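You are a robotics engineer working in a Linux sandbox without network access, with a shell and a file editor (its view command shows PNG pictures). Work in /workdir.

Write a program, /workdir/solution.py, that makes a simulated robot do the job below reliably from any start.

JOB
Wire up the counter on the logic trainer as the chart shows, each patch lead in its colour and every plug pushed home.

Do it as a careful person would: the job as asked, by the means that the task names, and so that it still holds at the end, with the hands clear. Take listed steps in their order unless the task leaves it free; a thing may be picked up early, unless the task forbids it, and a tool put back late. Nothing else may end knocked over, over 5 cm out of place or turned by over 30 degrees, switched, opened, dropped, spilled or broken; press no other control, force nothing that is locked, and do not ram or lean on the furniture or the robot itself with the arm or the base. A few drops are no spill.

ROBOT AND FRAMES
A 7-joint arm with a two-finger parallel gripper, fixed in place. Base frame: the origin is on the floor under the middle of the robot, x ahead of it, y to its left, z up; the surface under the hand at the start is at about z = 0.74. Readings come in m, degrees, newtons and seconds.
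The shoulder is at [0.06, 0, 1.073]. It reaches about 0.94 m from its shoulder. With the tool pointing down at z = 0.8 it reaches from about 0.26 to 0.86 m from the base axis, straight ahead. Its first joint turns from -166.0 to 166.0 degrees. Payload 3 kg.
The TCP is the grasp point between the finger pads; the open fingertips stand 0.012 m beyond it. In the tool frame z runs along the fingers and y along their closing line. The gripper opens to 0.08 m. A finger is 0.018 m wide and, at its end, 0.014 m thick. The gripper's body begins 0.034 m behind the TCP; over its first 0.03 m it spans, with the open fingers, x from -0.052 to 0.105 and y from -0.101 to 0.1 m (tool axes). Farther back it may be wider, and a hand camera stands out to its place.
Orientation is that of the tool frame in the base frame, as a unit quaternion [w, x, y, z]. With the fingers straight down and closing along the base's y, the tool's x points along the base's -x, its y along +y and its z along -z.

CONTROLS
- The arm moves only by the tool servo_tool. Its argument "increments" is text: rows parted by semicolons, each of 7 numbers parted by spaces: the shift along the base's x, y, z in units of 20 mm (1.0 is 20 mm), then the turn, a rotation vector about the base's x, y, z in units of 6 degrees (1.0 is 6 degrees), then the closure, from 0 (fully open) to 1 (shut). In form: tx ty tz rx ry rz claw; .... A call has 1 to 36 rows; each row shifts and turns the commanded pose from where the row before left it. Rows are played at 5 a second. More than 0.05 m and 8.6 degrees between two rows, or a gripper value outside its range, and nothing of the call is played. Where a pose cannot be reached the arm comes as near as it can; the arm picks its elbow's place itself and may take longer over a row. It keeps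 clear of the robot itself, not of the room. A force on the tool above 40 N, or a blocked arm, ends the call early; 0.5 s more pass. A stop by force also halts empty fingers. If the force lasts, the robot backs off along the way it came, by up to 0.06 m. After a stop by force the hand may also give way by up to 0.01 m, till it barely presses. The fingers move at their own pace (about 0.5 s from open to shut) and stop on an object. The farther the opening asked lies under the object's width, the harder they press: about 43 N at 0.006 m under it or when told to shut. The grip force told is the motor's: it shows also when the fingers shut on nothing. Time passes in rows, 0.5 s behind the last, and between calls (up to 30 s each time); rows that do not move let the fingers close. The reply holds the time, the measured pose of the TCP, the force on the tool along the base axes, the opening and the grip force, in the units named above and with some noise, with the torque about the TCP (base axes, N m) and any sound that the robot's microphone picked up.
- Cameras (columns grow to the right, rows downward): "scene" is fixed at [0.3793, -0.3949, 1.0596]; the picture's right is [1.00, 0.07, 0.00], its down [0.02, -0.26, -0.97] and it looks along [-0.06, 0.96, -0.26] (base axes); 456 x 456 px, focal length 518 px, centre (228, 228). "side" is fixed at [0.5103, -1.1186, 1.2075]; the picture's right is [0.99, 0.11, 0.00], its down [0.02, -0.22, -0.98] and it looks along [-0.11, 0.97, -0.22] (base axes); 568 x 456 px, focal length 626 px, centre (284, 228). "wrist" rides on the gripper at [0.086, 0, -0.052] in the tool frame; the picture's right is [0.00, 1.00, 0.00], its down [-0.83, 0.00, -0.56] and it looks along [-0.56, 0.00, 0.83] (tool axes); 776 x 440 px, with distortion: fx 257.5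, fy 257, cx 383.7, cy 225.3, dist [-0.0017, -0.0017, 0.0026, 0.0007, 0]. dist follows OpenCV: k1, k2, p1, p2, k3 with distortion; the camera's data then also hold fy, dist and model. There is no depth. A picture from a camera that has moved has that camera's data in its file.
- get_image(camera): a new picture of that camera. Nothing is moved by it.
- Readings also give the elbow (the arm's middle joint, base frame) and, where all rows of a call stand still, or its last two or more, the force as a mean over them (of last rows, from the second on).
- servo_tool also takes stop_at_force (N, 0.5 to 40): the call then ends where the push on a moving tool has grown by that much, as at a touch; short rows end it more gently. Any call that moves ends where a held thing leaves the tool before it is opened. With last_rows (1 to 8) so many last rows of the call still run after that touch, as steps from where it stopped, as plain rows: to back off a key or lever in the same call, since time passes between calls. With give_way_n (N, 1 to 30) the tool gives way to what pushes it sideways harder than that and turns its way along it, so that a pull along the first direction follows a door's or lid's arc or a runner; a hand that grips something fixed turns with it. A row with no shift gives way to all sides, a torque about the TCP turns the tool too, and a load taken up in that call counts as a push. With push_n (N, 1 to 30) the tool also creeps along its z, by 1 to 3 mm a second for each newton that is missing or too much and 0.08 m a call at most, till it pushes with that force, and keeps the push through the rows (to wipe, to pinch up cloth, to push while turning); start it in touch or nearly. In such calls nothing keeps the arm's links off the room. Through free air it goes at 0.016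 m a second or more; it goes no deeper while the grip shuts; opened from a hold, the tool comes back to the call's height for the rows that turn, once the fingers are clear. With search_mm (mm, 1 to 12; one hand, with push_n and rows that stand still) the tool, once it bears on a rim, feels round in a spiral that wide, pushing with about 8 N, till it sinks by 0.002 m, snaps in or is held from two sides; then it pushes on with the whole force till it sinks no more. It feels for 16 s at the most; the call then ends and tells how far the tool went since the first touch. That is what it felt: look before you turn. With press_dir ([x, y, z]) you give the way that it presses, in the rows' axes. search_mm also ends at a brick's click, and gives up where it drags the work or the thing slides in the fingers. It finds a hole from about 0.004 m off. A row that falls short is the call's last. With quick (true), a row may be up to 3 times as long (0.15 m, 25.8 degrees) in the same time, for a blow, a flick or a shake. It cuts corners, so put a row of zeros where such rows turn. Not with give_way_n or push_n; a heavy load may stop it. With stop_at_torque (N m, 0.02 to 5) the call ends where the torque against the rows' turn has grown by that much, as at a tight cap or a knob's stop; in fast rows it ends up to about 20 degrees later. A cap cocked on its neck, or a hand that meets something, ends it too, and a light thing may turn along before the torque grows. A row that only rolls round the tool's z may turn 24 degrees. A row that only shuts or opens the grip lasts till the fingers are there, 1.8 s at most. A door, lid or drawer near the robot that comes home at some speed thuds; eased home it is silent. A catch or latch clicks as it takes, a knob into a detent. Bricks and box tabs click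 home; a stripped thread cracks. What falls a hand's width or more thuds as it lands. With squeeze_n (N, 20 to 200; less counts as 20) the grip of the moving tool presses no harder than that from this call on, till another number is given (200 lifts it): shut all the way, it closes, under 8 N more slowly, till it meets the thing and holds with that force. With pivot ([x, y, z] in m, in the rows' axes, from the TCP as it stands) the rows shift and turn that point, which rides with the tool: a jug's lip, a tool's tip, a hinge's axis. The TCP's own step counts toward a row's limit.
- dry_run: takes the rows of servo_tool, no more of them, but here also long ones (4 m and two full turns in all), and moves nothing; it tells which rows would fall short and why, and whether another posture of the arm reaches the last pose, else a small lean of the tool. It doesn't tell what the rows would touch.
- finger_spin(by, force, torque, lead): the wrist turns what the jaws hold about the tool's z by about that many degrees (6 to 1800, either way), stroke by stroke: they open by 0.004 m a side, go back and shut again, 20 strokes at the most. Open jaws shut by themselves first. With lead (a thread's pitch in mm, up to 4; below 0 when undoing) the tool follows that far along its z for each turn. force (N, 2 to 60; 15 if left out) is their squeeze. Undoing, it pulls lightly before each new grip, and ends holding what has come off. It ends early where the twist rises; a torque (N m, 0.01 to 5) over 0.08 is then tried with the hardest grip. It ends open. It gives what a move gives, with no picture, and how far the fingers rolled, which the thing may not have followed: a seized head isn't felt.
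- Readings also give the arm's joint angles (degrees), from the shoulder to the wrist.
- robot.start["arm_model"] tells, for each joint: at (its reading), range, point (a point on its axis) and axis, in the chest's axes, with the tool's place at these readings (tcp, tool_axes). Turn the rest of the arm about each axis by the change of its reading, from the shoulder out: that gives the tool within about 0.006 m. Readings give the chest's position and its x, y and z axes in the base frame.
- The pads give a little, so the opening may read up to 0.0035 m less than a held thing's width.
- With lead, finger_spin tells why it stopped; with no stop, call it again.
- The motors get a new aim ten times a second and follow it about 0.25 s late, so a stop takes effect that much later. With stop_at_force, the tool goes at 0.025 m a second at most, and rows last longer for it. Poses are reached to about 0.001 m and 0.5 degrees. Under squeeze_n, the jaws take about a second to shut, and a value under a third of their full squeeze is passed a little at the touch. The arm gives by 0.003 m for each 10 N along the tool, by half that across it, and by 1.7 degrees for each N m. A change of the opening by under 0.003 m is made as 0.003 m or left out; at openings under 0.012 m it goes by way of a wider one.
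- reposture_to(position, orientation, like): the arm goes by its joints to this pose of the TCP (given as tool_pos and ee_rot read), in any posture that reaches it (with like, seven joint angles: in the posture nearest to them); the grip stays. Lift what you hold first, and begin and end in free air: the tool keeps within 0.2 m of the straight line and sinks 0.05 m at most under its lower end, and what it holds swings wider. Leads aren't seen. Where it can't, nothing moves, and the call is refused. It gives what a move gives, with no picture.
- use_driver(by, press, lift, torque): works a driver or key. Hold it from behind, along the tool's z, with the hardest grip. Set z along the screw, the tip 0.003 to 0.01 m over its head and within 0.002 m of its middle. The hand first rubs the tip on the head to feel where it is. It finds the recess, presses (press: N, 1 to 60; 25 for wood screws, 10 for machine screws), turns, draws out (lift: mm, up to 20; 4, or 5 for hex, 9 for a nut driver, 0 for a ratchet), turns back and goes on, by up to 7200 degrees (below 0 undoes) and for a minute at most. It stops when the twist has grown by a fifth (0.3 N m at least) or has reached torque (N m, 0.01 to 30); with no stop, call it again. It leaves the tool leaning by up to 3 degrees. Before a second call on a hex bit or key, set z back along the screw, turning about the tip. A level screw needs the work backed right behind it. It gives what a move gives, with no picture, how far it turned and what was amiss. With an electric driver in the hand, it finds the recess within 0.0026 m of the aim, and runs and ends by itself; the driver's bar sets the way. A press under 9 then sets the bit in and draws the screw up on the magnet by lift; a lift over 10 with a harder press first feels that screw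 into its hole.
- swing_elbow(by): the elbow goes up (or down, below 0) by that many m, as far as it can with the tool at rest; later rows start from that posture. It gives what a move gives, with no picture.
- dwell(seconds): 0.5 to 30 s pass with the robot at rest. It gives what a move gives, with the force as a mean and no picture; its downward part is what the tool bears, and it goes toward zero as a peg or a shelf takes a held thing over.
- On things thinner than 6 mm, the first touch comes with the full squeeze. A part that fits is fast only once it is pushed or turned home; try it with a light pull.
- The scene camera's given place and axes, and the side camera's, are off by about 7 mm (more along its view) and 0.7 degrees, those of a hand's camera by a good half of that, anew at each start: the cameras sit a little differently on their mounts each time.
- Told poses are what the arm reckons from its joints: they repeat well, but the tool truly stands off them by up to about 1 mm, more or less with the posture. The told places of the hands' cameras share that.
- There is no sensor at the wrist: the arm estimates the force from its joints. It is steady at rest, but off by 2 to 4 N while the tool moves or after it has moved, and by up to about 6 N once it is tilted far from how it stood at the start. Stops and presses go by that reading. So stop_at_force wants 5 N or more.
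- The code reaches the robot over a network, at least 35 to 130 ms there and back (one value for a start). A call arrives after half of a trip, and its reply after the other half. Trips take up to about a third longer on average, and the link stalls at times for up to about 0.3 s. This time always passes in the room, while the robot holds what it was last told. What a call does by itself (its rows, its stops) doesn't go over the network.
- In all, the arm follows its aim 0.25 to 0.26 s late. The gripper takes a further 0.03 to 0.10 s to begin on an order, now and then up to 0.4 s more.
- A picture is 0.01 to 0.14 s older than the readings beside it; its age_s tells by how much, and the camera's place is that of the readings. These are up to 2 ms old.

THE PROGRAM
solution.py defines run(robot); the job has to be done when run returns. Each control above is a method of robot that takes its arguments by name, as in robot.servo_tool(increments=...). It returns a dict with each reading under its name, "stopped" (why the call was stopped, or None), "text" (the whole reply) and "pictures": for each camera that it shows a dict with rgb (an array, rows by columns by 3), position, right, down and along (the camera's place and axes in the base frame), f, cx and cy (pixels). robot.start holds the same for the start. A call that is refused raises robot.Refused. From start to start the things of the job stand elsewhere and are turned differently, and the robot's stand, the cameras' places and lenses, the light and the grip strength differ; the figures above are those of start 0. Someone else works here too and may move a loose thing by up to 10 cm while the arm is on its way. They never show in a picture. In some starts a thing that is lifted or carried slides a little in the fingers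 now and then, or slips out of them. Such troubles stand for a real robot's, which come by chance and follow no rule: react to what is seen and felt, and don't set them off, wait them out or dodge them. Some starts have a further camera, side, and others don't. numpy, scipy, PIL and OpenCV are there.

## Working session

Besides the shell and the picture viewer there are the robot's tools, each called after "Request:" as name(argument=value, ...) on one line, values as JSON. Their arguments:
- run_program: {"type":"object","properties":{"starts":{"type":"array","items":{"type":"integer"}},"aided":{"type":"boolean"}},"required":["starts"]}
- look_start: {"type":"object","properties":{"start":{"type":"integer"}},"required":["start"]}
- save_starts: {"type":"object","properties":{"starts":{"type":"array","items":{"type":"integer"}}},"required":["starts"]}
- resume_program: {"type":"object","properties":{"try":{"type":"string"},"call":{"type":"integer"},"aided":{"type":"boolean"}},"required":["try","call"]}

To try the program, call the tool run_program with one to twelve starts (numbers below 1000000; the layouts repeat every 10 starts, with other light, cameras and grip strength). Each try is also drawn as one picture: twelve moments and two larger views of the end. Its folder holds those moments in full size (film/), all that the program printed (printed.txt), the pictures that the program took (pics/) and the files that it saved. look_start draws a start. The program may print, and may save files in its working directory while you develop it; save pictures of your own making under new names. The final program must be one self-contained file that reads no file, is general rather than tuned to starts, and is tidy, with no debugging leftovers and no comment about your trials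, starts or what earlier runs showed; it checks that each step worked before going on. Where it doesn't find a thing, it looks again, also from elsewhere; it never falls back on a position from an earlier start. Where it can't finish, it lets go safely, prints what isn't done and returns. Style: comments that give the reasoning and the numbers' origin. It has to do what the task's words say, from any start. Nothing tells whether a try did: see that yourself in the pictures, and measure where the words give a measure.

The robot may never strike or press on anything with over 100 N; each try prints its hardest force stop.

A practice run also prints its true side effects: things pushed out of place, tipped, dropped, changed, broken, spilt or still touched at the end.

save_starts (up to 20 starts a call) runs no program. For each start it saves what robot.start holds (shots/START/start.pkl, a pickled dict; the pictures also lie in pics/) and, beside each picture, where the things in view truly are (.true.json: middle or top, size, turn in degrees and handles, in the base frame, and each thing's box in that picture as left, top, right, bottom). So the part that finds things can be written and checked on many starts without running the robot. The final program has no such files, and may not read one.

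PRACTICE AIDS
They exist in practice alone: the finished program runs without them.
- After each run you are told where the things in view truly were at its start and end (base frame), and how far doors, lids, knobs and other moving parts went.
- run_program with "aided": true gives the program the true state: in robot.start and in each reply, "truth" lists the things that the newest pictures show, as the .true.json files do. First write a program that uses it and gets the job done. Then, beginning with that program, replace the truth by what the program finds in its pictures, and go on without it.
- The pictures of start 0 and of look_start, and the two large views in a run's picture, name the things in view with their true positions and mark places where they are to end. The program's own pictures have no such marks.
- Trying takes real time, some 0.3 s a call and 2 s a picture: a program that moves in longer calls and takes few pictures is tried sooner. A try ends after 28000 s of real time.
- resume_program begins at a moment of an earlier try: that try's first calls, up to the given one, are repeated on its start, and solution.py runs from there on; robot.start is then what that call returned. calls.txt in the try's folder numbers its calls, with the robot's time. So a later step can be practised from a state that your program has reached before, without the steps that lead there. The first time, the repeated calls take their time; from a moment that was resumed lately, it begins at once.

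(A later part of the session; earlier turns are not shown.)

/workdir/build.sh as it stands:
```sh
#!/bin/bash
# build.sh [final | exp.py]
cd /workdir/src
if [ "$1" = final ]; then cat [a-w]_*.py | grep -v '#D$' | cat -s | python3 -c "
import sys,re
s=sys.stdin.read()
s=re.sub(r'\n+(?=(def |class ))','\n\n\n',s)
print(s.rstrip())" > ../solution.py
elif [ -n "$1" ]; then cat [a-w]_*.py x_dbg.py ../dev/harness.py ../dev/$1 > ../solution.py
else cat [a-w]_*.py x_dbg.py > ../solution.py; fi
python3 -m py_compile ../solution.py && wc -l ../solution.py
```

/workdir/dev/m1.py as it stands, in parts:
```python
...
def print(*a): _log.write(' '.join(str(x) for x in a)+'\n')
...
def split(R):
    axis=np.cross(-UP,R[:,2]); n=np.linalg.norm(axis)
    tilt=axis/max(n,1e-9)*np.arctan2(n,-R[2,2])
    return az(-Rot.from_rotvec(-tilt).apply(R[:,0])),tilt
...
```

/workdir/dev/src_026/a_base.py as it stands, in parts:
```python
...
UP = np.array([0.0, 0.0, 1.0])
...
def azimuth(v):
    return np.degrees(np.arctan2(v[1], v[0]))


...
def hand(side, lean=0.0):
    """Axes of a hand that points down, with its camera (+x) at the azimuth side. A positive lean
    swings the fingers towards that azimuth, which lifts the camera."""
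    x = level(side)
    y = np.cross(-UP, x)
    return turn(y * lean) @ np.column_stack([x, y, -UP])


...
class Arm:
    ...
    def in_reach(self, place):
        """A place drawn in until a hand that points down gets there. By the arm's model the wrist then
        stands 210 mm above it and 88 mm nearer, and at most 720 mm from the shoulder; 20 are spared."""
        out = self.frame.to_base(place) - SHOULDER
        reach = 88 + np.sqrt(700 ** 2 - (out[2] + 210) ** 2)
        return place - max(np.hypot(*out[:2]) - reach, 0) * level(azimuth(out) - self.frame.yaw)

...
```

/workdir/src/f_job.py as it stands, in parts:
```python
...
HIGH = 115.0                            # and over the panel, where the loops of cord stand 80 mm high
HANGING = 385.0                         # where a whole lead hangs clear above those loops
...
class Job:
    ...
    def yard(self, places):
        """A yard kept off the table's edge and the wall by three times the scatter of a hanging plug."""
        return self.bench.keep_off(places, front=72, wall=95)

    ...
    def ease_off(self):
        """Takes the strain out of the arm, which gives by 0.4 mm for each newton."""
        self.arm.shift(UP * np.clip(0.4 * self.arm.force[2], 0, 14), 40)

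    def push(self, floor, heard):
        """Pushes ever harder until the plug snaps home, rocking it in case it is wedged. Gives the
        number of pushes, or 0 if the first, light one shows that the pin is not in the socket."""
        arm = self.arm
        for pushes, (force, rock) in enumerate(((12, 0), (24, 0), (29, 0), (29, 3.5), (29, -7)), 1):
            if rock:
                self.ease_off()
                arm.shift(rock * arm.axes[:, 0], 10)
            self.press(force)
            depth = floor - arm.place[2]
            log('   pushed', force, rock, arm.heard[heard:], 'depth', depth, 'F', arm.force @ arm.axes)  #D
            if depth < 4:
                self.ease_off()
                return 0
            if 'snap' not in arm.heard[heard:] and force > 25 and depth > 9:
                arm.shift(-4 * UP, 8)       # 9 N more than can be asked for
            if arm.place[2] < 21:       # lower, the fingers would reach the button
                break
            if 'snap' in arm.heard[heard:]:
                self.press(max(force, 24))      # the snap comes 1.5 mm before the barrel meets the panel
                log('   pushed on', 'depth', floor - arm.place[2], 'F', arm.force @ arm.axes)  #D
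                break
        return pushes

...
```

```bash
cd /workdir; sed -n 260,430p src/f_job.py
```

```text
        arm.play([(2 * UP, np.zeros(3))] * 9 + STILL * 15, give_way_n=3)
        log('## pulled', arm.place - start, arm.force, arm.heard[heard:])  #D
        free = 'pop' in arm.heard[heard:] or (arm.place[2] > start[2] + 14 and self.has_barrel())
        if not free:
            arm.move(start, speed=10)
        return free

    def press(self, force):
        """Pushes straight down for 1.4 s, giving way to what guides the plug sideways."""
        self.arm.play(STILL * 7, push_n=force, give_way_n=2 if force < 20 else 3, press_dir=[0, 0, -1])

    def press_again(self):
        """Pushes a held plug home that a tug may have raised in its socket, and lets go of it."""
        self.press(29)
        self.press(29)
        self.ease_off()
        self.arm.grip(18)
        return self.withdraw()

    def regrip(self, socket, deed):
        """Grips a plug in its socket by the barrel and does a deed with it; tells whether that worked.
        A finger may land on the cord, so side after side is tried."""
        arm, place = self.arm, SOCKETS[socket] + SEATED * UP
        self.tag(self.bench.filled[socket], 'unplug')  #D
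        for side in self.sides(socket):
            arm.opening, axes = 18, hand(side)
            arm.reposture(at_height(place, 150), axes)
            arm.move(at_height(place, 85), axes, 60, rest=1)
            self.bench.look(tolerance=0)
            arm.move(place, axes, 25, stop_at_force=8)
            log('## unplug', deed.__name__, socket, side, arm.place)  #D
            if arm.place[2] < SEATED + 4:
                arm.grip(0, squeeze_n=200)
                if self.has_barrel() and deed():
                    return True
                arm.grip(18)
            self.withdraw()
        return False

    def draw_out(self, colour, yard):
        """Draws the held lead slowly out from among the others and lays it in its yard. Where it
        catches, it is eased and drawn from another side; 7 N would not yet move a plug or the case."""
        arm, start = self.arm, self.arm.place
        self.rise(start[2] + 30)
        for aside in ((0, 0, 0), (-80, 0, 0), (80, -40, 0), (0, -90, 0)):
            if arm.move(arm.in_reach(at_height(start + aside, HANGING)), speed=25, stop_at_force=7):
                self.let_go(colour, None, yard)
                return
            log('## caught', arm.place, arm.force); scene_(arm, colour, 'caught')  #D
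            arm.shift(-np.clip(arm.place[2] - HIGH, 0, 50) * UP)
        self.put_down(colour, arm.place, arm.axes)

    def lay(self, colour, yard, upright):
        """Lets the whole lead hang over the yard and lays its far end there, pin trailing."""
        arm, way = self.arm, unit(yard[1] - yard[0])
        if upright:
            # From an upright plug the far end hangs 235 mm down, 40 mm behind and 35 mm to either
            # side; with the hand turned across the yard, that doubt lies along it.
            lift, axes = HIGH, hand(azimuth(way) + 90)
            start, path = yard[0] + 15 * axes[:, 0], ((65, 230), (77, 202), (125, 170), (160, 105))
        else:
            # From a level plug it hangs 275 mm down and 40 mm behind. It is first lifted over everything.
            lift, axes = HANGING, hand(azimuth(way))
            start, path = yard[0], ((16, 275), (28, 247), (120, 228), (170, 150))
        places = [arm.in_reach(start + ahead * way + height * UP) for ahead, height in path]
        # The lead swings once a second; easing each move over that time leaves it hanging still.
        arm.move(arm.in_reach(at_height(arm.place, max(arm.place[2], lift))), speed=130, ease=5)
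        arm.move(arm.in_reach(at_height(places[0], HANGING)), axes, 130, ease=5)
        if arm.width < 1.2:
            raise Trouble('the lead has slipped out')
        scene_(arm, colour, 'hang')  #D
        arm.follow([(place, axes) for place in places], 80, ease=3)
        scene_(arm, colour, 'laid')  #D
        self.hints[colour] = yard.mean(0)

    def lies_in(self, view, colour, yard):
        """Whether a picture shows a lead in the far half of its yard: 100 square mm are 30 mm of cord."""
        points = grid(at_height(yard.mean(0) - [15, 25, 0], TABLE + 3), 35, 2.0)
        return 4 * view.sample(likeness(view.rgb, self.bench.white, colour), points).sum() > 100

    def put_down(self, colour, spot, axes):
        """Lowers what is held over a spot till it bears or the hand is near something, and lets go."""
        arm = self.arm
        heights = np.arange(LOW, ground(spot) + 13, -4.0)
        free = list(itertools.takewhile(lambda z: self.bench.room(at_height(spot, z), axes, 26) > 4, heights))
        arm.follow([(at_height(spot, max(arm.place[2], LOW)), axes), (at_height(spot, min(free[:10], default=LOW)), axes)], 80)
        arm.move(at_height(spot, min(free, default=LOW)), axes, 20, stop_at_force=6)
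        arm.grip(26)
        self.hints[colour] = spot
        self.withdraw()

    def carry(self, goal, axes, anchor):
        """Takes the held plug across the panel. A first plug goes low, which draws its other end least
        towards the case. A second one goes in an arc over the first that keeps the cord nearly taut,
        so that it hangs clear of the fingers and does not wind round the other plugs."""
        start = self.arm.place
        if anchor:
            places = np.vstack([np.linspace(start, SOCKETS[anchor], 4), np.linspace(SOCKETS[anchor], goal, 4)[1:]])
            spans = np.linalg.norm(places[:, :2] - SOCKETS[anchor][:2], axis=1)
            places[:, 2] = np.maximum(HIGH, TOP + np.sqrt(np.maximum(180 ** 2 - spans ** 2, 0)))
        else:
            way = np.linspace(start, goal, 10)[:, :2]
            crowded = any(np.linalg.norm(way - SOCKETS[socket][:2], axis=1).min() < 50 for socket in self.bench.filled)
            places = [at_height(place, HIGH - 20) for place in ((start, goal) if crowded else (start,))]
        self.arm.follow([(places[0], self.arm.axes)] + [(place, axes) for place in [*places, goal]], 100, rest=1)

    def choose_lane(self, near):
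        """The free lane that is nearest to a place."""
        def cost(lane):
            edge, side = lane
            blocked = min(self.bench.room(edge - out * level(side) + height * UP, hand(side, lean), 11)
                          for out, height, lean in ((38, 9, -21), (18, 24, -18))) < 3
            return np.linalg.norm(edge - 40 * level(side) - near) + 1000 * blocked
        return min(LANES, key=cost)

    def swing_upright(self, colour, lane, along, swing):
        """Presses the pin against the case's wall so that the plug turns between the pads until it
        points nearly along the fingers."""
        arm, (edge, side) = self.arm, lane
        inward, length = level(side), TIP - along
        goal = edge - 48 * inward + LOW * UP
        if (ground(np.linspace(arm.place, goal, 12), 15) == 0).any():
            self.rise(HIGH)
            arm.move(at_height(goal, HIGH), hand(side), 120)
        arm.move(goal, hand(side), 120)
        self.check_hold()
        self.tag(colour, 'before')  #D
        view = self.bench.view(self.bench.look(tolerance=0))
        plug = fit_held(view, shades(view.rgb, self.bench.white), likeness(view.rgb, self.bench.white, colour),
                        arm.place, arm.axes, GRIP, along, [0.56, 0, 0.83], swing + np.arange(-20, 21, 2))
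        log('   seen', plug.fit, 'prior', swing, 'beta', swing_of(plug), 'c', plug.middle, 'lane', edge); inhand(arm, colour, 'before')  #D
        # The arc begins beyond the largest likely swing, since a lower pin just meets the wall later.
        # The pin has to point down by some 20 degrees, or the wall would push it back instead; the
        # hand leans for that, by 23 degrees at most, where the camera comes near the panel.
        swing, pinch = max(swing, swing_of(plug)) + 2, plug.at(along) * [1, 0, 1]
        lean = -np.clip(swing - 70, 0, 23)
        poses = []
        for share in np.linspace(0, 1, 18):
            slant, late = np.radians((swing + lean) * (1 - share)), max(0, 2 * share - 1)
            axes = hand(side, lean * (1 - late))
            tip = edge + inward * (1 - 3 * late ** 2) - 12 * UP
            poses.append((tip - length * (inward * np.sin(slant) - UP * np.cos(slant)) - axes @ pinch, axes))
        first, axes = poses[0]
        arm.follow([(at_height(first - 12 * inward, LOW - 10), axes), (first - 6 * inward, axes)], 90)
        if not arm.follow(poses, 30):
            arm.shift(30 * UP - 15 * inward)
            self.check_hold()
            raise Trouble('the hand met something at the wall')
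        arm.grip(0, squeeze_n=200)
        self.check_hold()

    def shoot(self):
        """A view of the held plug, which also brings the frame up to date, with the tool's pose."""
        return self.bench.view(self.bench.look(tolerance=0)), self.arm.place, self.arm.axes

    def press_flat(self, colour, lane, force):
        """Presses the barrel flat against the wall, which leaves it straight within a degree or two.
        Gives a shot of it, and its middle in the tool's frame to about 2 mm."""
        arm, (edge, side) = self.arm, lane
        inward, axes = level(side), hand(side)
        # At a height of 16 the fingertips clear the panel, and the pin the table, by 4 mm. The barrel
        # turns at 5 N until it lies flat, and then not before 14 N.
        arm.follow([(edge - out * inward + height * UP, axes) for out, height in ((13, arm.place[2]), (15, 16), (11, 16))], 60)
        felt = not arm.shift(18 * inward, 2.6, stop_at_force=force)
        touch = arm.pose[0]
        arm.follow([(arm.place - 8 * inward, axes), (arm.place - 20 * inward + 60 * UP, axes)], 90, rest=1)
        self.check_hold()
        self.tag(colour, 'upright')  #D
        shot = self.shoot()       # the push may have slid the case
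        offset = np.clip((edge - arm.frame.from_base(touch)) @ inward - BARREL, -7, 4)
        middle = fit_nose([shot], np.array([offset, 0, 17 - offset]), UP)
```

```bash
cd /workdir; python3 - <<'EOF'
import re
p='src/f_job.py'
s=open(p).read()
old=s[s.index("        if upright:\n            # From an upright plug the far end hangs 235"):s.index("        # The lead swings once a second")]
new='''        # From a level plug the far end hangs 275 mm down and 40 mm behind; it is first lifted over everything.
        # From an upright one it hangs 45 mm less far and off to one side, which a turn of the hand makes up for.
        lift, axes = HIGH if upright else HANGING, hand(azimuth(way) + 35 * upright)
        places = [arm.in_reach(yard[0] + ahead * way + (height - 45 * upright) * UP)
                  for ahead, height in ((16, 275), (28, 247), (120, 228), (170, 150))]
'''
s=s.replace(old,new)
old='''        number of pushes, or 0 if the first, light one shows that the pin is not in the socket."""
        arm = self.arm
'''
new='''        number of pushes, or 0 if the first, light one shows that the pin is not in the socket."""
        arm, start = self.arm, self.arm.place
'''
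assert old in s
s=s.replace(old,new)
old='''            if depth < 4:
                self.ease_off()
                return 0
'''
new='''            # A socket guides the hand aside by 1.6 mm at most; a pin that skids on the panel takes it further.
            if depth < 4 or (pushes == 1 and 'snap' not in arm.heard[heard:] and np.hypot(*(arm.place - start)[:2]) > 2.8):
                self.ease_off()
                return 0
'''
assert old in s
s=s.replace(old,new)
open(p,'w').write(s)
EOF
grep -n "def lay" -A 20 src/f_job.py; grep -n "def push" -A 26 src/f_job.py; sed -n 236,262p src/f_job.py
```

```text
312:    def lay(self, colour, yard, upright):
313-        """Lets the whole lead hang over the yard and lays its far end there, pin trailing."""
314-        arm, way = self.arm, unit(yard[1] - yard[0])
315-        # From a level plug the far end hangs 275 mm down and 40 mm behind; it is first lifted over everything.
316-        # From an upright one it hangs 45 mm less far and off to one side, which a turn of the hand makes up for.
317-        lift, axes = HIGH if upright else HANGING, hand(azimuth(way) + 35 * upright)
318-        places = [arm.in_reach(yard[0] + ahead * way + (height - 45 * upright) * UP)
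319-                  for ahead, height in ((16, 275), (28, 247), (120, 228), (170, 150))]
320-        # The lead swings once a second; easing each move over that time leaves it hanging still.
321-        arm.move(arm.in_reach(at_height(arm.place, max(arm.place[2], lift))), speed=130, ease=5)
322-        arm.move(arm.in_reach(at_height(places[0], HANGING)), axes, 130, ease=5)
323-        if arm.width < 1.2:
324-            raise Trouble('the lead has slipped out')
325-        scene_(arm, colour, 'hang')  #D
326-        arm.follow([(place, axes) for place in places], 80, ease=3)
327-        scene_(arm, colour, 'laid')  #D
328-        self.hints[colour] = yard.mean(0)
329-
330-    def lies_in(self, view, colour, yard):
331-        """Whether a picture shows a lead in the far half of its yard: 100 square mm are 30 mm of cord."""
332-        points = grid(at_height(yard.mean(0) - [15, 25, 0], TABLE + 3), 35, 2.0)
525:    def push(self, floor, heard):
526-        """Pushes ever harder until the plug snaps home, rocking it in case it is wedged. Gives the
527-        number of pushes, or 0 if the first, light one shows that the pin is not in the socket."""
528-        arm, start = self.arm, self.arm.place
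529-        for pushes, (force, rock) in enumerate(((12, 0), (24, 0), (29, 0), (29, 3.5), (29, -7)), 1):
530-            if rock:
531-                self.ease_off()
532-                arm.shift(rock * arm.axes[:, 0], 10)
533-            self.press(force)
534-            depth = floor - arm.place[2]
535-            log('   pushed', force, rock, arm.heard[heard:], 'depth', depth, 'F', arm.force @ arm.axes)  #D
536-            # A socket guides the hand aside by 1.6 mm at most; a pin that skids on the panel takes it further.
537-            if depth < 4 or (pushes == 1 and 'snap' not in arm.heard[heard:] and np.hypot(*(arm.place - start)[:2]) > 2.8):
538-                self.ease_off()
539-                return 0
540-            if 'snap' not in arm.heard[heard:] and force > 25 and depth > 9:
541-                arm.shift(-4 * UP, 8)       # 9 N more than can be asked for
542-            if arm.place[2] < 21:       # lower, the fingers would reach the button
543-                break
544-            if 'snap' in arm.heard[heard:]:
545-                self.press(max(force, 24))      # the snap comes 1.5 mm before the barrel meets the panel
546-                log('   pushed on', 'depth', floor - arm.place[2], 'F', arm.force @ arm.axes)  #D
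547-                break
548-        return pushes
549-
550-    def let_go(self, colour, anchor, yard, upright=True):
551-        """Puts down whatever is held in its yard, and lifts the hand. An upright plug is leant so
                    gap = self.bench.room(place, axes, opening)
                    if gap > 2.5 and abs(way[2]) < 0.75:
                        crowd = caught(clutter, place, axes, opening, 1) + 15 * caught(own, place, axes, opening, 3)
                        # The random part keeps a second try off the very spot where the first one failed.
                        plans.append((i * STEP / 30 + side / 180 + (18 - opening) / 4 + crowd / 4 + 15 / gap
                                      + self.random.uniform(0, 1), place, axes, opening))
        if not plans:
            raise Trouble('no free stretch of its cord is seen')
        _, place, axes, arm.opening = min(plans, key=lambda plan: plan[0])
        log('## pinch', place, side_and_tilt(axes)[0], arm.opening, min(plans, key=lambda plan: plan[0])[0])  #D
        arm.reposture(at_height(place, 150), axes)
        self.close_on(place, axes)
        if arm.width < 1.2:
            raise Trouble('the cord is not between the fingers')

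    def sides(self, socket, lean=0.0):
        """The camera's azimuths that leave the hand room at a socket, the best one first."""
        sides = [SIDES[socket] + change for change in (0, 45, -45, -90)]
        return [side for side in sides if self.bench.room(SOCKETS[socket] + SEATED * UP, hand(side, lean), 18) > 2.5] or sides[:1]

    def pull(self):
        """Pulls the held plug out of its socket, which it leaves after 11 mm. A tight one lifts the
        case instead; if it has not yielded to that weight in three seconds, False is given."""
        arm, heard, start = self.arm, len(self.arm.heard), self.arm.place
        arm.play([(2 * UP, np.zeros(3))] * 9 + STILL * 15, give_way_n=3)
        log('## pulled', arm.place - start, arm.force, arm.heard[heard:])  #D
        free = 'pop' in arm.heard[heard:] or (arm.place[2] > start[2] + 14 and self.has_barrel())
```

```bash
cd /workdir; cat src/b_cal.py src/c_see.py
```

```text
def calibrate(arm):
    """From above a roughly known panel, sets the arm's frame on it; gives the camera's mount and the pictures."""
    arm.reposture(np.array([0, -60, 280]), hand(-90, 20))
    pictures = [arm.picture()]
    fit, frame = spot_trainer(View(pictures[0]))
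    if fit < 0.3:       # from here the panel fits by over 0.5, and anything else by under 0.2
        raise Trouble('the trainer is not found')
    arm.frame, mount = adjust(pictures, frame, np.zeros(6), (10, 5))
    # Rolling the hand tells the camera's sideways error from the panel's place; leaning it and
    # changing the height tell the rest. Each view's fit foretells the rings of the next.
    for place, side, lean in (((0, -50, 110), -90, 25), ((20, 10, 90), -130, 0),
                              ((-40, -10, 90), 0, 0), ((0, -80, 100), 90, 0)):
        arm.move(place, hand(side, lean))
        pictures.append(arm.picture())
        arm.frame, mount = adjust(pictures, arm.frame, mount, (13,))
    arm.frame, mount = adjust(pictures, arm.frame, mount, (5, 2.5))
    return mount, pictures


def find_trainer(arm):
    """Looks round till a few sockets are glimpsed and the calibration above them works; gives its result."""
    picture, first = arm.robot.start['pictures']['wrist'], arm.bearing(arm.place)
    for swing in (None, 0, -30, 30, -60, 60):
        if swing is not None:
            arm.frame = Frame()
            arm.move(np.r_[arm.place[:2], max(arm.place[2], 1000)])
            arm.reposture(SHOULDER + 450 * level(first + swing), hand(first + swing + 180, 10))
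            picture = arm.picture()
        fit, arm.frame = spot_trainer(View(picture))
        # The panel faces the robot.
        if fit > 0.12 and abs(wrap(arm.frame.yaw + 90 - azimuth(arm.frame.origin - SHOULDER))) < 75:
            with contextlib.suppress(Trouble):
                return calibrate(arm)
    raise Trouble('the trainer is not found')


# Log colour ratios (red / green, blue / green) of the leads against the panel's white.
TINTS = {'red': (1.0, -0.1), 'yellow': (0.22, -0.95), 'green': (-0.53, -0.44), 'blue': (-0.43, 0.59)}
NEUTRAL = np.array([0.03, -0.02])


def ramp(value, low, high):
    return np.clip((value - low) / (high - low), 0, 1)


def shades(rgb, white):
    """For each pixel its two log colour ratios and its log brightness, against the panel's white."""
    smooth = (cv2.GaussianBlur(rgb.astype(np.float32), (0, 0), 0.7) + 6) / np.float32(white + 6)
    return np.log(np.dstack([smooth[..., ::2] / smooth[..., 1:2], smooth.mean(2)]))


def likeness(rgb, white, colour):
    """For each pixel, from 0 to 1, how much it looks like a lead of that colour."""
    shade = shades(rgb, white)
    tint, light = shade[..., :2], shade[..., 2]
    if colour in TINTS:
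        hue = unit(np.array(TINTS[colour]))
        along, across = tint @ hue, np.abs(tint @ [hue[1], -hue[0]])
        # The mat has the green lead's hue at 0.21, and blur spreads a bright colour over its ground;
        # this ramp puts the outline where a barrel has its true width.
        like = ramp(along, 0.37, 0.83 * (hue @ TINTS[colour])) * ramp(across / np.maximum(along, 0.1), 0.6, 0.35)
    else:
        like = ramp(np.linalg.norm(cv2.GaussianBlur(tint, (0, 0), 0.7) - NEUTRAL, axis=2), 0.19, 0.07)
        if colour == 'white':       # judged against its surroundings, as the hand's shadow halves the light
            around = np.log((cv2.medianBlur(rgb, 75) + 6.0).mean(2) / (white + 6).mean())
            like *= ramp(light - around, 0.03, 0.45)
        else:
            like *= ramp(light, -0.15, -0.7)
    return like.astype(np.float32)
```

```bash
cd /workdir; cat src/d_fit.py src/e_bench.py
```

```text
# A plug along its axis, from its middle, measured in close pictures: the pin (radius 1.8) ends at
# 24.5, the barrel spans -14..10, and a cone tapers from there to the cord (radius 1.7) at -24.
TIP, FRONT, BACK, TAIL, BARREL = 24.5, 10.0, -14.0, -24.0, 5.8
TOP = FRONT - TAIL      # the height at which the cord leaves a plug that is home
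# Marks on its outline: place along the axis, distance from it, and the face that bounds it there
# (0 the side, 1 and -1 the barrel's ends, 2 the tip).
BODY = np.array([(s, side * r, face) for side in (1, -1) for s, r, face in
                 [(s, BARREL, 0) for s in np.linspace(-12.5, 8.5, 7)]
                 + [(-17, 3.7, 0), (-20, 3.1, 0), (-23, 2.6, 0), (-27, 1.7, 0), (-31, 1.7, 0)]
                 + [(FRONT, r, 1) for r in (2.8, 3.5, 4.2, 4.9)] + [(BACK, r, -1) for r in (4.6, 5.1)]])
PIN = np.array([(s, r, 0) for s in (18.5, 20.5, 22.5) for r in (-1.7, 1.7)] + [(TIP, r, 2) for r in (-0.5, 0, 0.5)])
NOSE = np.array([(s, side * r, face) for side in (1, -1) for s, r, face in
                 [(s, BARREL, 0) for s in (-2, 1, 4, 7)] + [(FRONT, r, 1) for r in np.arange(2, 5.1, 0.5)]])
CORD, STEP = 265.0, 5.0     # the cord between its plugs, and the steps in which it is traced
FINGER_ROW = 300        # the fingers cover the wrist picture from about row 310 down


def ground(points, margin=0.0):
    """The height of the panel or of the table under these points."""
    return np.where((np.abs(points[..., :2]) < HALF + margin).all(-1), 0, TABLE)


def in_sight(view, points):
    """Whether points are in the picture, above the fingers and not behind the trainer's case."""
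    pixels = view.project(points)
    inside = ((pixels > 5) & (pixels < [view.rgb.shape[1] - 5, FINGER_ROW])).all(-1)
    ray = view.place - points
    at_panel = points + ray * (np.maximum(-points[..., 2:], 0) / ray[..., 2:])
    return inside & ~((points[..., 2] < 0) & (np.abs(at_panel[..., :2]) < HALF).all(-1))


def outline(view, marks, middles, axes, spread):
    """For each pose of a plug: places a little inside and outside of these marks on its outline as
    the camera sees it, and whether the barrel leaves them in sight."""
    middles, axes = middles[:, None], axes[:, None]
    s, r, face = marks.T[:, :, None]
    ray = middles + s * axes - view.place
    across = unit(np.cross(axes, ray))
    upward = np.cross(axes, across)                 # from the axis towards the camera
    lengthwise = np.cross(unit(ray), across)
    cos = (unit(ray) * axes).sum(-1, keepdims=True)
    sin = np.sqrt(1 - cos ** 2)
    rim = np.sqrt(BARREL ** 2 - r ** 2)
    points = middles + s * axes + r * across + (np.abs(face) == 1) * face * np.sign(cos) * rim * upward
    points += (face == 2) * 2 * (lengthwise - axes)     # the tip is half a ball
    normals = unit(np.where(face == 0, r * across, face * rim * lengthwise + np.abs(cos) * r * across))
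    step = normals * spread * (0.5 + 0.7 * np.linalg.norm(ray, axis=-1, keepdims=True) / view.focal[0])
    clear = (s >= BACK) | ((BACK - s) * sin > rim * np.abs(cos) + 0.5)
    return points - step, points + step, points - 0.7 * np.abs(r) * normals, clear[..., 0]


def plug_scores(views, likes, middles, axes, spread):
    """How well loose plugs at these poses fit the pictures, from 0 to 1."""
    total, count = 0.0, 0.0
    for view, like in zip(views, likes):
        inside, outside, core, weight = outline(view, BODY, middles, axes, spread)
        contrast = 0.7 * view.sample(like, inside) + 0.3 * view.sample(like, core) - view.sample(like, outside)
        # A cord can pass for one side of a barrel but not for both, so the weaker side counts most.
        left, right = np.split(contrast, 2, axis=1)
        both = 0.7 * np.minimum(left, right) + 0.3 * np.maximum(left, right)
        seen = in_sight(view, middles)
        fit = (np.tile(both, 2) * weight).sum(1) / weight.shape[1]
        total, count = total + seen * np.sqrt(np.maximum(fit, 0) + 0.01), count + seen
    # It takes two pictures to fix a place, and a loose plug rests on the table or on the panel.
    ends = middles[:, None] + axes[:, None] * np.array([TIP, FRONT, BACK])[:, None]
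    lowest = ends[..., 2] - np.linalg.norm(axes[:, :2], axis=1)[:, None] * [2, BARREL, BARREL]
    gap = (lowest - ground(ends)).min(1)
    return (total / np.maximum(count, 2)) ** 2 * (1 - 0.3 * ramp(gap, 3, 30)) * (1 - ramp(-gap, 1, 10))


def search(score, start, scatter, rounds, count=200):
    """Finds a maximum by drawing samples ever closer round the best ones; score also gets the
    outline's spread in pixels, which narrows as the samples do."""
    random = np.random.default_rng(0)
    mean, shape = np.array(start, float), np.diag(np.square(scatter))
    for spread in np.geomspace(2.5, 1.3, rounds):
        samples = random.multivariate_normal(mean, shape, count, method='cholesky')
        best = samples[np.argsort(score(samples, spread))[-count // 10:]]
        shape = 0.3 * shape + 0.7 * (best - mean).T @ (best - mean) / len(best)
        mean = best.mean(0)
    return mean, score(mean[None], spread)[0]


class Plug:
    """A plug's middle, the direction of its pin and how well that fits the pictures."""

    def __init__(self, middle, axis, fit=0.0):
        self.middle, self.axis, self.fit = middle, unit(axis), fit

    def at(self, along):
        return self.middle + np.multiply.outer(along, self.axis)


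def fit_plug(views, likes, guess, reach=3.0):
    """Refines a guess that is right to about reach mm and 15 degrees."""
    basis = np.linalg.svd(guess.axis[None])[2][1:]
    x, fit = search(lambda x, spread: plug_scores(views, likes, x[:, :3], unit(guess.axis + x[:, 3:] @ basis), spread),
                    [*guess.middle, 0, 0], [reach, reach, reach, 0.25, 0.25], 14)
    return Plug(x[:3], guess.axis + x[3:] @ basis, fit)


def agreement(views, likes, points):
    """How much the pictures agree on a colour at a grid of points: the least of two or more."""
    seen = np.array([in_sight(view, points) for view in views])
    colour = np.array([view.sample(like, points) for view, like in zip(views, likes)])
    return np.where(seen, colour, 1).min(0) * (seen.sum(0) >= 2) * (points[..., 2] > ground(points))


def find_plugs(views, likes, middle, reach):
    """All plugs of one colour within reach of a place, the best fitting first."""
    step = 2.0
    disc = cv2.getStructuringElement(cv2.MORPH_ELLIPSE, (5, 5)).astype(np.float32)
    seeds = []
    # A barrel is where all views show the colour over a disc wider than a cord.
    for height in np.arange(TABLE + BARREL, 25, 8):
        points = grid(np.r_[middle[:2], height], int(reach / step), step)
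        common = agreement(views, likes, points).astype(np.float32)
        thick = cv2.filter2D(common, -1, disc / disc.sum()) - 0.7 * cv2.blur(common, (15, 15))
        peaks = (thick > 0.15) & (thick == cv2.dilate(thick, np.ones((7, 7))))
        seeds += zip(thick[peaks], points[peaks])
    directions = np.array([level(a) * np.cos(dip) - UP * np.sin(dip) for dip in np.radians([0, 25, 50, 80])
                           for a in np.arange(0, 360, 15)])
    guesses = []
    for _, seed in sorted(seeds, key=lambda seed: -seed[0])[:40]:
        axes = np.tile(directions, (3, 1))
        middles = seed + axes * np.repeat([-4, 2, 8], len(directions))[:, None]
        scores = plug_scores(views, likes, middles, axes, 2.5)
        for way in (1, -1):     # a barrel looks much alike from both ends, so both ways are tried
            best = np.argmax(scores - (way * axes @ axes[scores.argmax()] < 0))
            guesses.append(Plug(middles[best], axes[best], scores[best]))
    fitted, tried = [], []
    for guess in sorted(guesses, key=lambda plug: -plug.fit):
        if len(tried) < 12 and not any(np.linalg.norm(guess.middle - other.middle) < 12
                                       and guess.axis @ other.axis > 0.7 for other in tried):
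            tried.append(guess)
            fitted.append(fit_plug(views, likes, guess))
    plugs = []
    for plug in sorted(fitted, key=lambda plug: -plug.fit):
        if all(np.linalg.norm(plug.at(np.linspace(-20, 15, 8))[:, None] - other.at(np.linspace(-20, 15, 8)), axis=2).min(1).mean() > 9
               for other in plugs):
            plugs.append(plug)
    return plugs


def swing_of(plug):
    """How far a held plug's pin is swung from the fingers' direction towards the camera."""
    return np.degrees(np.arctan2(plug.axis[0], plug.axis[2]))


def fit_held(view, shade, like, place, axes, anchor, along, slide, swings):
    """The plug between the fingers, in the tool's frame. One picture does not tell its distance, so
    the plug's point at along is taken to lie on a line: through anchor, in the direction slide."""
    shift, aside, swing = (v.ravel() for v in np.meshgrid(np.arange(-9, 9.1, 0.5), [-0.7, 0, 0.7], swings))
    directions = np.column_stack([np.sin(np.radians(swing)), 0 * swing, np.cos(np.radians(swing))])
    middles = anchor + np.outer(shift, slide) + np.outer(aside, [0, 1, 0]) - along * directions
    features = np.dstack([shade * np.float32([2, 2, 1]), like])
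    scores = -0.05 * (shift / 9) ** 2
    # The hand shades the plug and the pin is bare metal, so any change of shade counts as an edge.
    for marks, by_colour in ((BODY[BODY[:, 0] > TAIL], 0.4), (PIN, 0.0)):
        inside, outside, _, clear = outline(view, marks, place + middles @ axes.T, directions @ axes.T, 0.9)
        change = view.sample(features, inside) - view.sample(features, outside)
        edge = (1 - by_colour) * np.tanh(np.linalg.norm(change[..., :3], axis=2) / 0.35) + by_colour * change[..., 3]
        scores = scores + (edge * clear * np.where(marks[:, 2] > 0, 2, 1)).sum(1) / 52
    best = scores.argmax()
    return Plug(middles[best], directions[best], scores[best])


def fit_nose(shots, guess, slide):
    """An upright plug's middle in the tool's frame: a guess, moved sideways and in the direction slide
    till the front of the barrel fits all shots (view, the tool's place, its axes). The ground
    differs between the shots, so its edges drop out, and the fit repeats to 0.2 mm."""
    shift, aside = (v.ravel() for v in np.meshgrid(np.arange(-6, 6, 0.1), np.arange(-1.8, 1.9, 0.15)))
    middles = guess * [1, 0, 1] + np.outer(shift, slide) + np.outer(aside, [0, 1, 0])
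    scores = 0.0
    for view, place, axes in shots:
        inside, outside, _, _ = outline(view, NOSE, place + middles @ axes.T, np.tile(axes[:, 2], (len(shift), 1)), 0.9)
        image = cv2.GaussianBlur(view.rgb.astype(np.float32), (0, 0), 0.8)
        scores += np.sqrt(np.linalg.norm(view.sample(image, inside) - view.sample(image, outside), axis=2)).mean(1)
    return middles[scores.argmax()]


def pin_swing(shot, white, middle):
    """How far a nearly upright plug's pin is swung towards the camera, to about 2 degrees. The barrel
    hides the pin's root, and what shows of the pin grows by 0.2 mm for each degree."""
    view, place, axes = shot
    rim = place + axes @ (middle + [BARREL, 0, FRONT])
    ray = unit(rim - view.place)
    onward = unit(axes[:, 2] - ray * (ray @ axes[:, 2]))
    lengths, asides = np.arange(1, 14, 0.25), np.r_[-4:-2.9:0.5, 3:4.1:0.5, -1.5:1.6:0.5]
    points = rim + lengths[:, None, None] * onward + np.outer(asides, axes[:, 1])
    strip = view.sample(shades(view.rgb, white), points) * [2, 2, 1]
    # The pin reaches as far as the strip's middle differs from the ground on both sides.
    left, right, pin = np.split(strip, [3, 6], axis=1)
    change = np.min([np.linalg.norm(pin - side.mean(1, keepdims=True), axis=2) for side in (left, right)], 0).mean(1)
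    noise = np.percentile(change, 25)
    shown = lengths[np.cumsum(ramp(change, noise, max(np.median(change[:7]), noise + 0.02)) - 0.45).argmax()]
    swings = np.arange(-25, 26)
    angles = np.arccos(ray @ axes[:, 2]) + np.radians(swings)
    # The tip is a ball of 1.8 mm, and its last millimetre is too faint to show.
    return np.interp(shown + 1, (TIP - FRONT - 1.8) * np.sin(angles) + 1.8 - BARREL * np.cos(angles), swings)


def trace_cord(views, likes, start, direction, length):
    """Follows a cord from a plug's tail for as long as it is seen: points that are STEP apart.
    Of all ways on, the 150 that best keep to the colour in every picture are kept at each step."""
    window = np.ones((13, 13), np.uint8)        # wider than a cord, so that broad patches drop out
    lines = [cv2.GaussianBlur(like - 0.7 * cv2.morphologyEx(like, cv2.MORPH_OPEN, window), (0, 0), 1.0) for like in likes]
    random = np.random.default_rng(0)
    paths = (start + random.normal(0, 1.2, (150, 3)))[:, None]
    ways, totals = np.tile(direction, (150, 1)), np.zeros(150)
    best = (0.0, paths[0])
    for _ in range(int(length / STEP)):
        onward = unit(ways[:, None] + random.normal(0, 0.3, (len(ways), 24, 3)))
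        points = paths[:, -1:] + STEP * onward
        sunk = np.maximum(ground(points, 4) + 1.5 - points[..., 2], 0)      # 4 mm keep it off the case's dark wall
        seen = np.array([in_sight(view, points) for view in views])
        colour = np.array([view.sample(line, points) for view, line in zip(views, lines)])
        fit = (seen * np.sqrt(np.clip(colour, 0, 1))).sum(0) / np.maximum(seen.sum(0), 2)
        gains = fit ** 2 - 0.3 - 0.6 * (1 - (onward * ways[:, None]).sum(-1)) - 0.3 * sunk
        scores = (totals[:, None] + gains).ravel()
        order = np.argsort(-scores)
        _, firsts = np.unique(np.round(points.reshape(-1, 3)[order] / 1.5), axis=0, return_index=True)
        keep = order[np.sort(firsts)[:150]]
        paths = np.concatenate([paths[keep // 24], points.reshape(-1, 1, 3)[keep]], 1)
        ways, totals = onward.reshape(-1, 3)[keep], scores[keep]
        if totals[0] > best[0]:
            best = (totals[0], paths[0])
    return best[1]


def hand_points(opening):
    """Points on the parts of the hand that come near things, in the tool's frame. The sizes are
    those given for the gripper; the camera is a 36 mm cube on a stalk."""
    def box(xs, ys, zs):
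        return np.stack(np.meshgrid(*(np.linspace(a, b, int(abs(b - a) / 8) + 2) for a, b in (xs, ys, zs))), -1).reshape(-1, 3)

    half = opening / 2
    finger = np.vstack([box((-9, 9), (half, half + 14), (-12, 12)), box((-9, 9), (half + 5, half + 20), (-34, -20))])
    rest = np.vstack([box((-25, 25), (-100, 100), (-34, -42)), box((-52, -25), (-15, 15), (-45, -60)),
                      box((25, 70), (-10, 10), (-45, -53)), box((70, 106), (-18, 18), (-39, -75))])
    return np.vstack([finger, finger * [1, -1, 1]]), rest


def ink(view):
    """How much darker each pixel is than its surroundings: the print on the panel stands out."""
    grey = cv2.cvtColor(view.rgb, cv2.COLOR_RGB2GRAY)
    return np.clip(np.log((cv2.medianBlur(grey, 21) + 6.0) / (grey + 6.0)), 0, 0.5).astype(np.float32)


class Bench:
    """What is known of the trainer and its surroundings, and the looks that keep it up to date."""

    def __init__(self, arm):
        self.arm = arm
        self.mount, pictures = find_trainer(arm)
        self.filled = {}        # socket: colour of the plug that is home in it
        self.misses = 0         # pictures in a row that should have shown the panel and did not
        views = [View(picture, arm.frame, self.mount) for picture in pictures]
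        self.white = np.median(views[0].sample(views[0].rgb, grid(np.zeros(3), 20, 4.0)).reshape(-1, 3), 0)
        self.edges = {name: self.find_edge(views[0], level(outward), near, span) for name, outward, near, span in
                      (('chart', 90, 105, 120), ('wall', 180, 250, 170), ('front', -90, 110, 300))}
        # The panel's print, taken while no lead covers it, later tells whether the trainer has slid.
        self.spots = grid(np.zeros(3), 136, 1.0)[55:-55]
        seen = np.array([in_sight(view, self.spots) for view in views])
        self.print = (seen * [view.sample(ink(view), self.spots) for view in views]).sum(0) / np.maximum(seen.sum(0), 1)

    def find_edge(self, view, outward, near, span):
        """The line where the green mat ends in one direction, as a point and a normal in the base frame."""
        across = np.cross(UP, outward)
        offsets, depths = np.arange(-span, span, 4.0), np.arange(near, near + 400.0)
        points = TABLE * UP + np.multiply.outer(depths, outward)[:, None] + np.multiply.outer(offsets, across)
        green = shades(view.rgb, self.white)[..., :2] @ np.float32(unit(np.array(TINTS['green'])))
        # The mat is green by 0.21. A stretch of 25 mm without it is more than a lead lying there.
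        mat = view.sample(green, points) > 0.1
        beyond = np.lib.stride_tricks.sliding_window_view(mat, 25, axis=0).sum(-1) == 0
        slope, depth, _, _ = theilslopes(depths[beyond.argmax(0)], offsets, method='joint')
        frame = self.arm.frame
        return frame.to_base(depth * outward), frame.axes @ unit(outward - slope * across)

    def inside(self, edge, points):
        """How far points lie on the mat's side of an edge."""
        point, normal = self.edges[edge]
        return (point - self.arm.frame.to_base(points)) @ normal

    def keep_off(self, points, **margins):
        """Points moved until they are inside the named edges by these margins."""
        for edge, margin in margins.items():
            lack = np.maximum(margin - self.inside(edge, points), 0)
            points = points - np.multiply.outer(lack, self.edges[edge][1] @ self.arm.frame.axes)
        return points

    def clearance(self, points):
        """Least distance of points from the case, the room's wall, the chart, the button and the plugs in place."""
        x, y, z = points.T
        beyond = np.abs(points - TABLE * UP) - np.r_[HALF, -TABLE]
        # The chart leans back by 20 degrees; 8 mm allow for the error of an edge.
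        gaps = [np.linalg.norm(np.maximum(beyond, 0), axis=1) + np.minimum(beyond.max(1), 0),
                self.inside('wall', points) - 8,
                np.maximum((self.inside('chart', points) - 8) * 0.94 + (z - TABLE) * 0.34, np.abs(x) - 330)]
        for foot, height in [(BUTTON, 6)] + [(SOCKETS[name], TOP + 4) for name in self.filled]:
            gaps.append(np.hypot(np.hypot(x - foot[0], y - foot[1]), np.maximum(z - height, 0)) - BARREL)
        return np.min(gaps)

    def room(self, place, axes, opening):
        """The hand's least clearance as it comes down to a pose; the fingers may go 2 mm nearer."""
        fingers, rest = (place + points @ axes.T for points in hand_points(opening))
        if rest[:, 2].min() < TABLE + 3:
            return 0.0
        return min(min(self.clearance(fingers + up * UP) + 2, self.clearance(rest + up * UP)) for up in (0, 15, 35))

    def match(self, picture, frame):
        """Fits the print to a picture, starting from a frame: (fit, the better frame, how far off it was)."""
        view = View(picture, frame, self.mount)
        seen = in_sight(view, self.spots)
        if seen.mean() < np.linalg.norm(view.place) / 1300:     # from afar, a strip of the print fits anywhere
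            return None, frame, 0.0
        dark = ink(view)
        printed = seen & (self.print > 0.08)
        some = np.linspace(0, printed.sum() - 1, 1200).astype(int)
        spots, weights = self.spots[printed][some], self.print[printed][some]
        middle = spots.mean(0)

        def score(x, spread):
            angle, arms = np.radians(x[:, 2])[:, None, None], spots - middle
            moved = middle + arms * np.cos(angle) + np.cross(UP, arms) * np.sin(angle) + x[:, None] * [1, 1, 0]
            return view.sample(cv2.GaussianBlur(dark, (0, 0), (spread - 1) ** 2 + 0.5), moved) @ weights / (weights @ weights)

        x, fit = search(score, [0, 0, 0], [2.5, 2.5, 1.0], 9, 120)
        yaw = x[2] if abs(x[2]) > 0.6 else 0.0      # less is within the error of one view
        origin = middle + x * [1, 1, 0] - turn(UP * yaw) @ middle
        return fit, Frame(frame.to_base(origin), frame.yaw + yaw), np.hypot(*x[:2]) + 3 * abs(yaw)

    def search_widely(self, picture):
        """A rough frame for a trainer that has moved by up to 130 mm and 45 degrees."""
        frame = self.arm.frame
        view = View(picture, frame, self.mount)
        points = grid(np.zeros(3), 145, 2.0)
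        plan = view.sample(cv2.GaussianBlur(ink(view), (0, 0), 1.5), points)
        plan = (plan - cv2.blur(plan, (9, 9))) * in_sight(view, points)
        pattern = np.pad(cv2.blur(np.float32(self.print), (3, 3))[::2, ::2], ((40, 39), (12, 12)))
        best = (0.0, frame)
        for yaw in np.arange(-45, 45.1, 1.5):
            turned = cv2.warpAffine(pattern, cv2.getRotationMatrix2D((80, 80.5), -yaw, 1), (161, 161))
            _, score, _, (column, row) = cv2.minMaxLoc(cv2.matchTemplate(np.float32(plan), turned, cv2.TM_CCORR))
            if score > best[0]:
                best = (score, Frame(frame.to_base(2.0 * np.array([column - 65, row - 65, 0])), frame.yaw + yaw))
        return best[1]

    def look(self, tolerance=3.0):
        """Takes a picture, and moves the frame along if the trainer is off by more than tolerance mm."""
        picture = self.arm.picture()
        fit, frame, off = self.match(picture, self.arm.frame)
        if fit is not None and fit < 0.5:       # a true match fits by 0.55 to 1.1, a false one by under 0.35
            (fit, frame, _), off = self.match(picture, self.search_widely(picture)), np.inf
        if fit is not None and fit > 0.5 and off > tolerance:
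            log('## trainer slid' if off > 3 else '   track', self.arm.frame.from_base(frame.origin), frame.yaw - self.arm.frame.yaw, fit)  #D
            self.arm.frame = frame
        elif fit is not None and fit <= 0.5: log('## lost', fit)  #D
        if fit is not None:
            self.misses = 0 if fit > 0.5 else self.misses + 1
        return picture

    @property
    def lost(self):
        return self.misses > 2      # cords and the hand's shadow may spoil a picture or two

    def view(self, picture):
        return View(picture, self.arm.frame, self.mount)
```

```bash
cd /workdir; ./build.sh final; cat > dev/lint.py <<'EOF'
import ast,sys
src=open('/workdir/solution.py').read(); t=ast.parse(src)
loads={n.id for n in ast.walk(t) if isinstance(n,ast.Name) and isinstance(n.ctx,ast.Load)}|{n.attr for n in ast.walk(t) if isinstance(n,ast.Attribute) and isinstance(n.ctx,ast.Load)}
for f in ast.walk(t):
    if isinstance(f,ast.FunctionDef):
        ld={n.id for n in ast.walk(f) if isinstance(n,ast.Name) and isinstance(n.ctx,ast.Load)}
        st={n.id for n in ast.walk(f) if isinstance(n,ast.Name) and isinstance(n.ctx,ast.Store)}|{a.arg for a in f.args.args}
        u=st-ld-{'_'}
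        if u: print(f.name,'unused',u)
        if f.name not in loads and not f.name.startswith('__'): print('never called',f.name)
for n in t.body:
    if isinstance(n,ast.Assign):
        for x in ast.walk(n):
            if isinstance(x,ast.Name) and isinstance(x.ctx,ast.Store) and x.id not in loads: print('const unused',x.id)
for n in ast.walk(t):
    if isinstance(n,ast.Attribute) and isinstance(n.ctx,ast.Store) and n.attr not in loads: print('attr unused',n.attr)
print('longest',sorted(((len(l),i+1) for i,l in enumerate(src.split('\n'))),reverse=True)[:25])
EOF
python3 dev/lint.py; head -20 solution.py; grep -n "log(\|scene_\|inhand\|Spy\|\.tag" solution.py; cat dev/fake.py | head -60
```

```text
1370 ../solution.py
never called run
press_flat unused {'colour'}
wire unused {'attempt'}
longest [(134, 913), (134, 512), (133, 926), (131, 955), (130, 979), (128, 850), (127, 1134), (127, 1059), (127, 912), (127, 608), (126, 699), (125, 925), (123, 1240), (123, 1179), (122, 1260), (122, 580), (121, 774), (120, 1313), (120, 638), (120, 549), (119, 1076), (119, 470), (119, 177), (118, 934), (117, 1196)]
import contextlib
import itertools

import cv2
import numpy as np
from scipy.optimize import least_squares
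from scipy.spatial.transform import Rotation
from scipy.stats import theilslopes

# Lengths are in mm and angles in degrees. Once the trainer is found, all places are in its frame:
# origin in the middle of the panel, x to the right, y towards the chart, z up from the panel's face.
UP = np.array([0.0, 0.0, 1.0])

# The trainer, measured in calibrated pictures of its panel.
SOCKETS = {'SLOW': (-112, 45), 'FAST': (-112, 12), 'OUT': (-112, -55), 'CLK': (-58, 45),
           'CLEAR': (-58, -19), 'CARRY': (-58, -55), 'Q1': (-14, 45), 'Q2': (-14, 12),
           'Q4': (-14, -21), 'Q8': (-14, -55), '8': (32, -55), '4': (61, -55), '2': (90, -55),
           '1': (119, -55)}
SOCKETS = {name: np.array([x, y, 0.0]) for name, (x, y) in SOCKETS.items()}
BUTTON = np.array([-112.0, -35.0, 0.0])
352:    return np.log(np.dstack([smooth[..., ::2] / smooth[..., 1:2], smooth.mean(2)]))
368:            around = np.log((cv2.medianBlur(rgb, 75) + 6.0).mean(2) / (white + 6).mean())
620:    return np.clip(np.log((cv2.medianBlur(grey, 21) + 6.0) / (grey + 6.0)), 0, 0.5).astype(np.float32)
# dry test of the motion code with a stub robot: checks row limits and argument ranges
import sys,os; os.makedirs('/tmp/fk',exist_ok=True); os.chdir('/tmp/fk')
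import numpy as np, json, glob, cv2
src=open('/workdir/solution.py').read(); exec(compile(src,'solution.py','exec'))
pic=json.load(open('/workdir/start0/pics/000_wrist.json')); pic['rgb']=cv2.imread('/workdir/start0/pics/000_wrist.png')[:,:,::-1].copy()
class R:
    class Refused(Exception): pass
    def __init__(s):
        s.p=np.array([0.3612,0.3239,1.0817]); s.R=Rotation.from_quat([0,1,0,0]); s.t=0; s.w=.08; s.q7=47
        s.start=s.out(); s.start['pictures']={'wrist':pic}; s.off=(np.array(pic['position'])-s.p)@s.R.as_matrix(); s.M=np.array([pic['right'],pic['down'],pic['along']])@s.R.as_matrix()
    def out(s,**k):
        x,y,z,w=s.R.as_quat(); return dict(tool_pos=s.p.tolist(),ee_rot=[w,x,y,z],ft_force=[0,0,0],width=s.w,stopped=None,time_s=round(s.t,1),**{'joint angles':[0]*6+[s.q7]})|k
    def servo_tool(s,increments,**k):
        rows=np.array([[float(v) for v in r.split()] for r in increments.split(';')]); assert 1<=len(rows)<=36
        assert k.get('push_n',1)<=30
        for r in rows:
            assert np.linalg.norm(r[:3])<2.5 and np.linalg.norm(r[3:6])*6<8.6,r
            b=azimuth(s.p-[.06,0,0]); s.p=s.p+r[:3]*.02; s.R=Rotation.from_rotvec(r[3:6]*6,degrees=True)*s.R; s.w=max(.0108,.08*(1-r[6])); s.t+=.2
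            s.q7+=wrap(azimuth(s.p-[.06,0,0])-b)-r[5]*6
        s.t+=.5
        if k.get('stop_at_force') in (8,10) and abs(rows[:,2].sum())<.01: s.p-=rows[:,:3].sum(0)*.02*.45; return s.out(stopped='force')
        if k.get('stop_at_force')==7:
            s.k=getattr(s,'k',0)+1; s.p[2]+=.008 if s.k%2 else .004; return s.out(stopped='force')
        if 'push_n' in k: s.p[2]-=.008
        return s.out(heard='snap') if 'push_n' in k else s.out()
    def reposture_to(s,position,orientation,like):
        s.p=np.array(position); w,x,y,z=orientation; s.R=Rotation.from_quat([x,y,z,w]); s.q7=like[6]; s.t+=4; return s.out()
    def get_image(s,camera):
        A=s.M@s.R.as_matrix().T
        return {'pictures':{camera:pic|dict(position=(s.p+s.R.as_matrix()@s.off).tolist(),right=A[0],down=A[1],along=A[2])}}
def find_trainer(arm):
    arm.frame=Frame([350,550,774],-48); return np.zeros(6),[pic]
Bench.look=lambda s,tolerance=3: s.arm.picture()
def find_plugs(views,likes,middle,reach): return [Plug(np.array([-100,-165,-28.]),level(-150),.9)]
pin_swing=lambda *a,c=itertools.cycle([0,-12,-10,15,14,1,0]): next(c)
fit_nose=lambda shots,guess,slide: guess
locate_ring=lambda *a: None
Bench.find_edge=lambda s,v,o,n,sp:(s.arm.frame.to_base(o*(n+150 if o[1]>=0 else 230)),s.arm.frame.axes@o)
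Scene.clutter=lambda s,c,m: np.zeros((0,3))
run(R())
```

```bash
cd /workdir; awk 'length>120{print FILENAME":"FNR": "$0}' src/[a-w]_*.py | grep -v '#D$'
```

```text
src/d_fit.py:141:         if all(np.linalg.norm(plug.at(np.linspace(-20, 15, 8))[:, None] - other.at(np.linspace(-20, 15, 8)), axis=2).min(1).mean() > 9
src/d_fit.py:209:     lines = [cv2.GaussianBlur(like - 0.7 * cv2.morphologyEx(like, cv2.MORPH_OPEN, window), (0, 0), 1.0) for like in likes]
src/e_bench.py:7:         return np.stack(np.meshgrid(*(np.linspace(a, b, int(abs(b - a) / 8) + 2) for a, b in (xs, ys, zs))), -1).reshape(-1, 3)
src/e_bench.py:98:             return view.sample(cv2.GaussianBlur(dark, (0, 0), (spread - 1) ** 2 + 0.5), moved) @ weights / (weights @ weights)
src/f_job.py:36:         self.likes = {colour: [likeness(view.rgb, bench.white, colour) for view in self.views] for colour, _, _ in LEADS}
src/f_job.py:119:         scene = self.look_from([(x, y, 220) for x, y in ((-220, -140), (0, -140), (200, -140), (200, 10), (0, 10), (-220, 10))])
src/f_job.py:182:         plans = [(plan[0] - 5 * plug.fit + 10 * (on_the_right(plug, plugs) != right), plug, plan) for plug in plugs for plan in
src/f_job.py:183:                  [self.plan_grasp(plug, [other for other in plugs if other is not plug], scene.clutter(colour, plug.middle))] if plan]
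src/f_job.py:196:         same = [other for other in plugs if np.linalg.norm(other.middle - plug.middle) < 12 and other.axis @ plug.axis > 0.8]
src/f_job.py:197:         plan = same and self.plan_grasp(same[0], [other for other in plugs if other not in same], scene.clutter(colour, plug.middle))
src/f_job.py:229:             own = np.vstack([plug.at(np.arange(BACK, TIP, 3)) for plug in plugs] + [other for other in cords if other is not cord])
src/f_job.py:254:         return [side for side in sides if self.bench.room(SOCKETS[socket] + SEATED * UP, hand(side, lean), 18) > 2.5] or sides[:1]
src/f_job.py:340:         arm.follow([(at_height(spot, max(arm.place[2], LOW)), axes), (at_height(spot, min(free[:10], default=LOW)), axes)], 80)
src/f_job.py:417:         arm.follow([(edge - out * inward + height * UP, axes) for out, height in ((13, arm.place[2]), (15, 16), (11, 16))], 60)
src/f_job.py:466:         aim = SOCKETS[socket] - upright @ (middle + TIP * UP)      # the tool's place when the tip is at the socket's mouth
src/f_job.py:537:             if depth < 4 or (pushes == 1 and 'snap' not in arm.heard[heard:] and np.hypot(*(arm.place - start)[:2]) > 2.8):
src/f_job.py:558:                 near, far = self.bench.keep_off(SOCKETS[anchor] + np.outer([150, 205], level(heading)), front=50, wall=95)
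```

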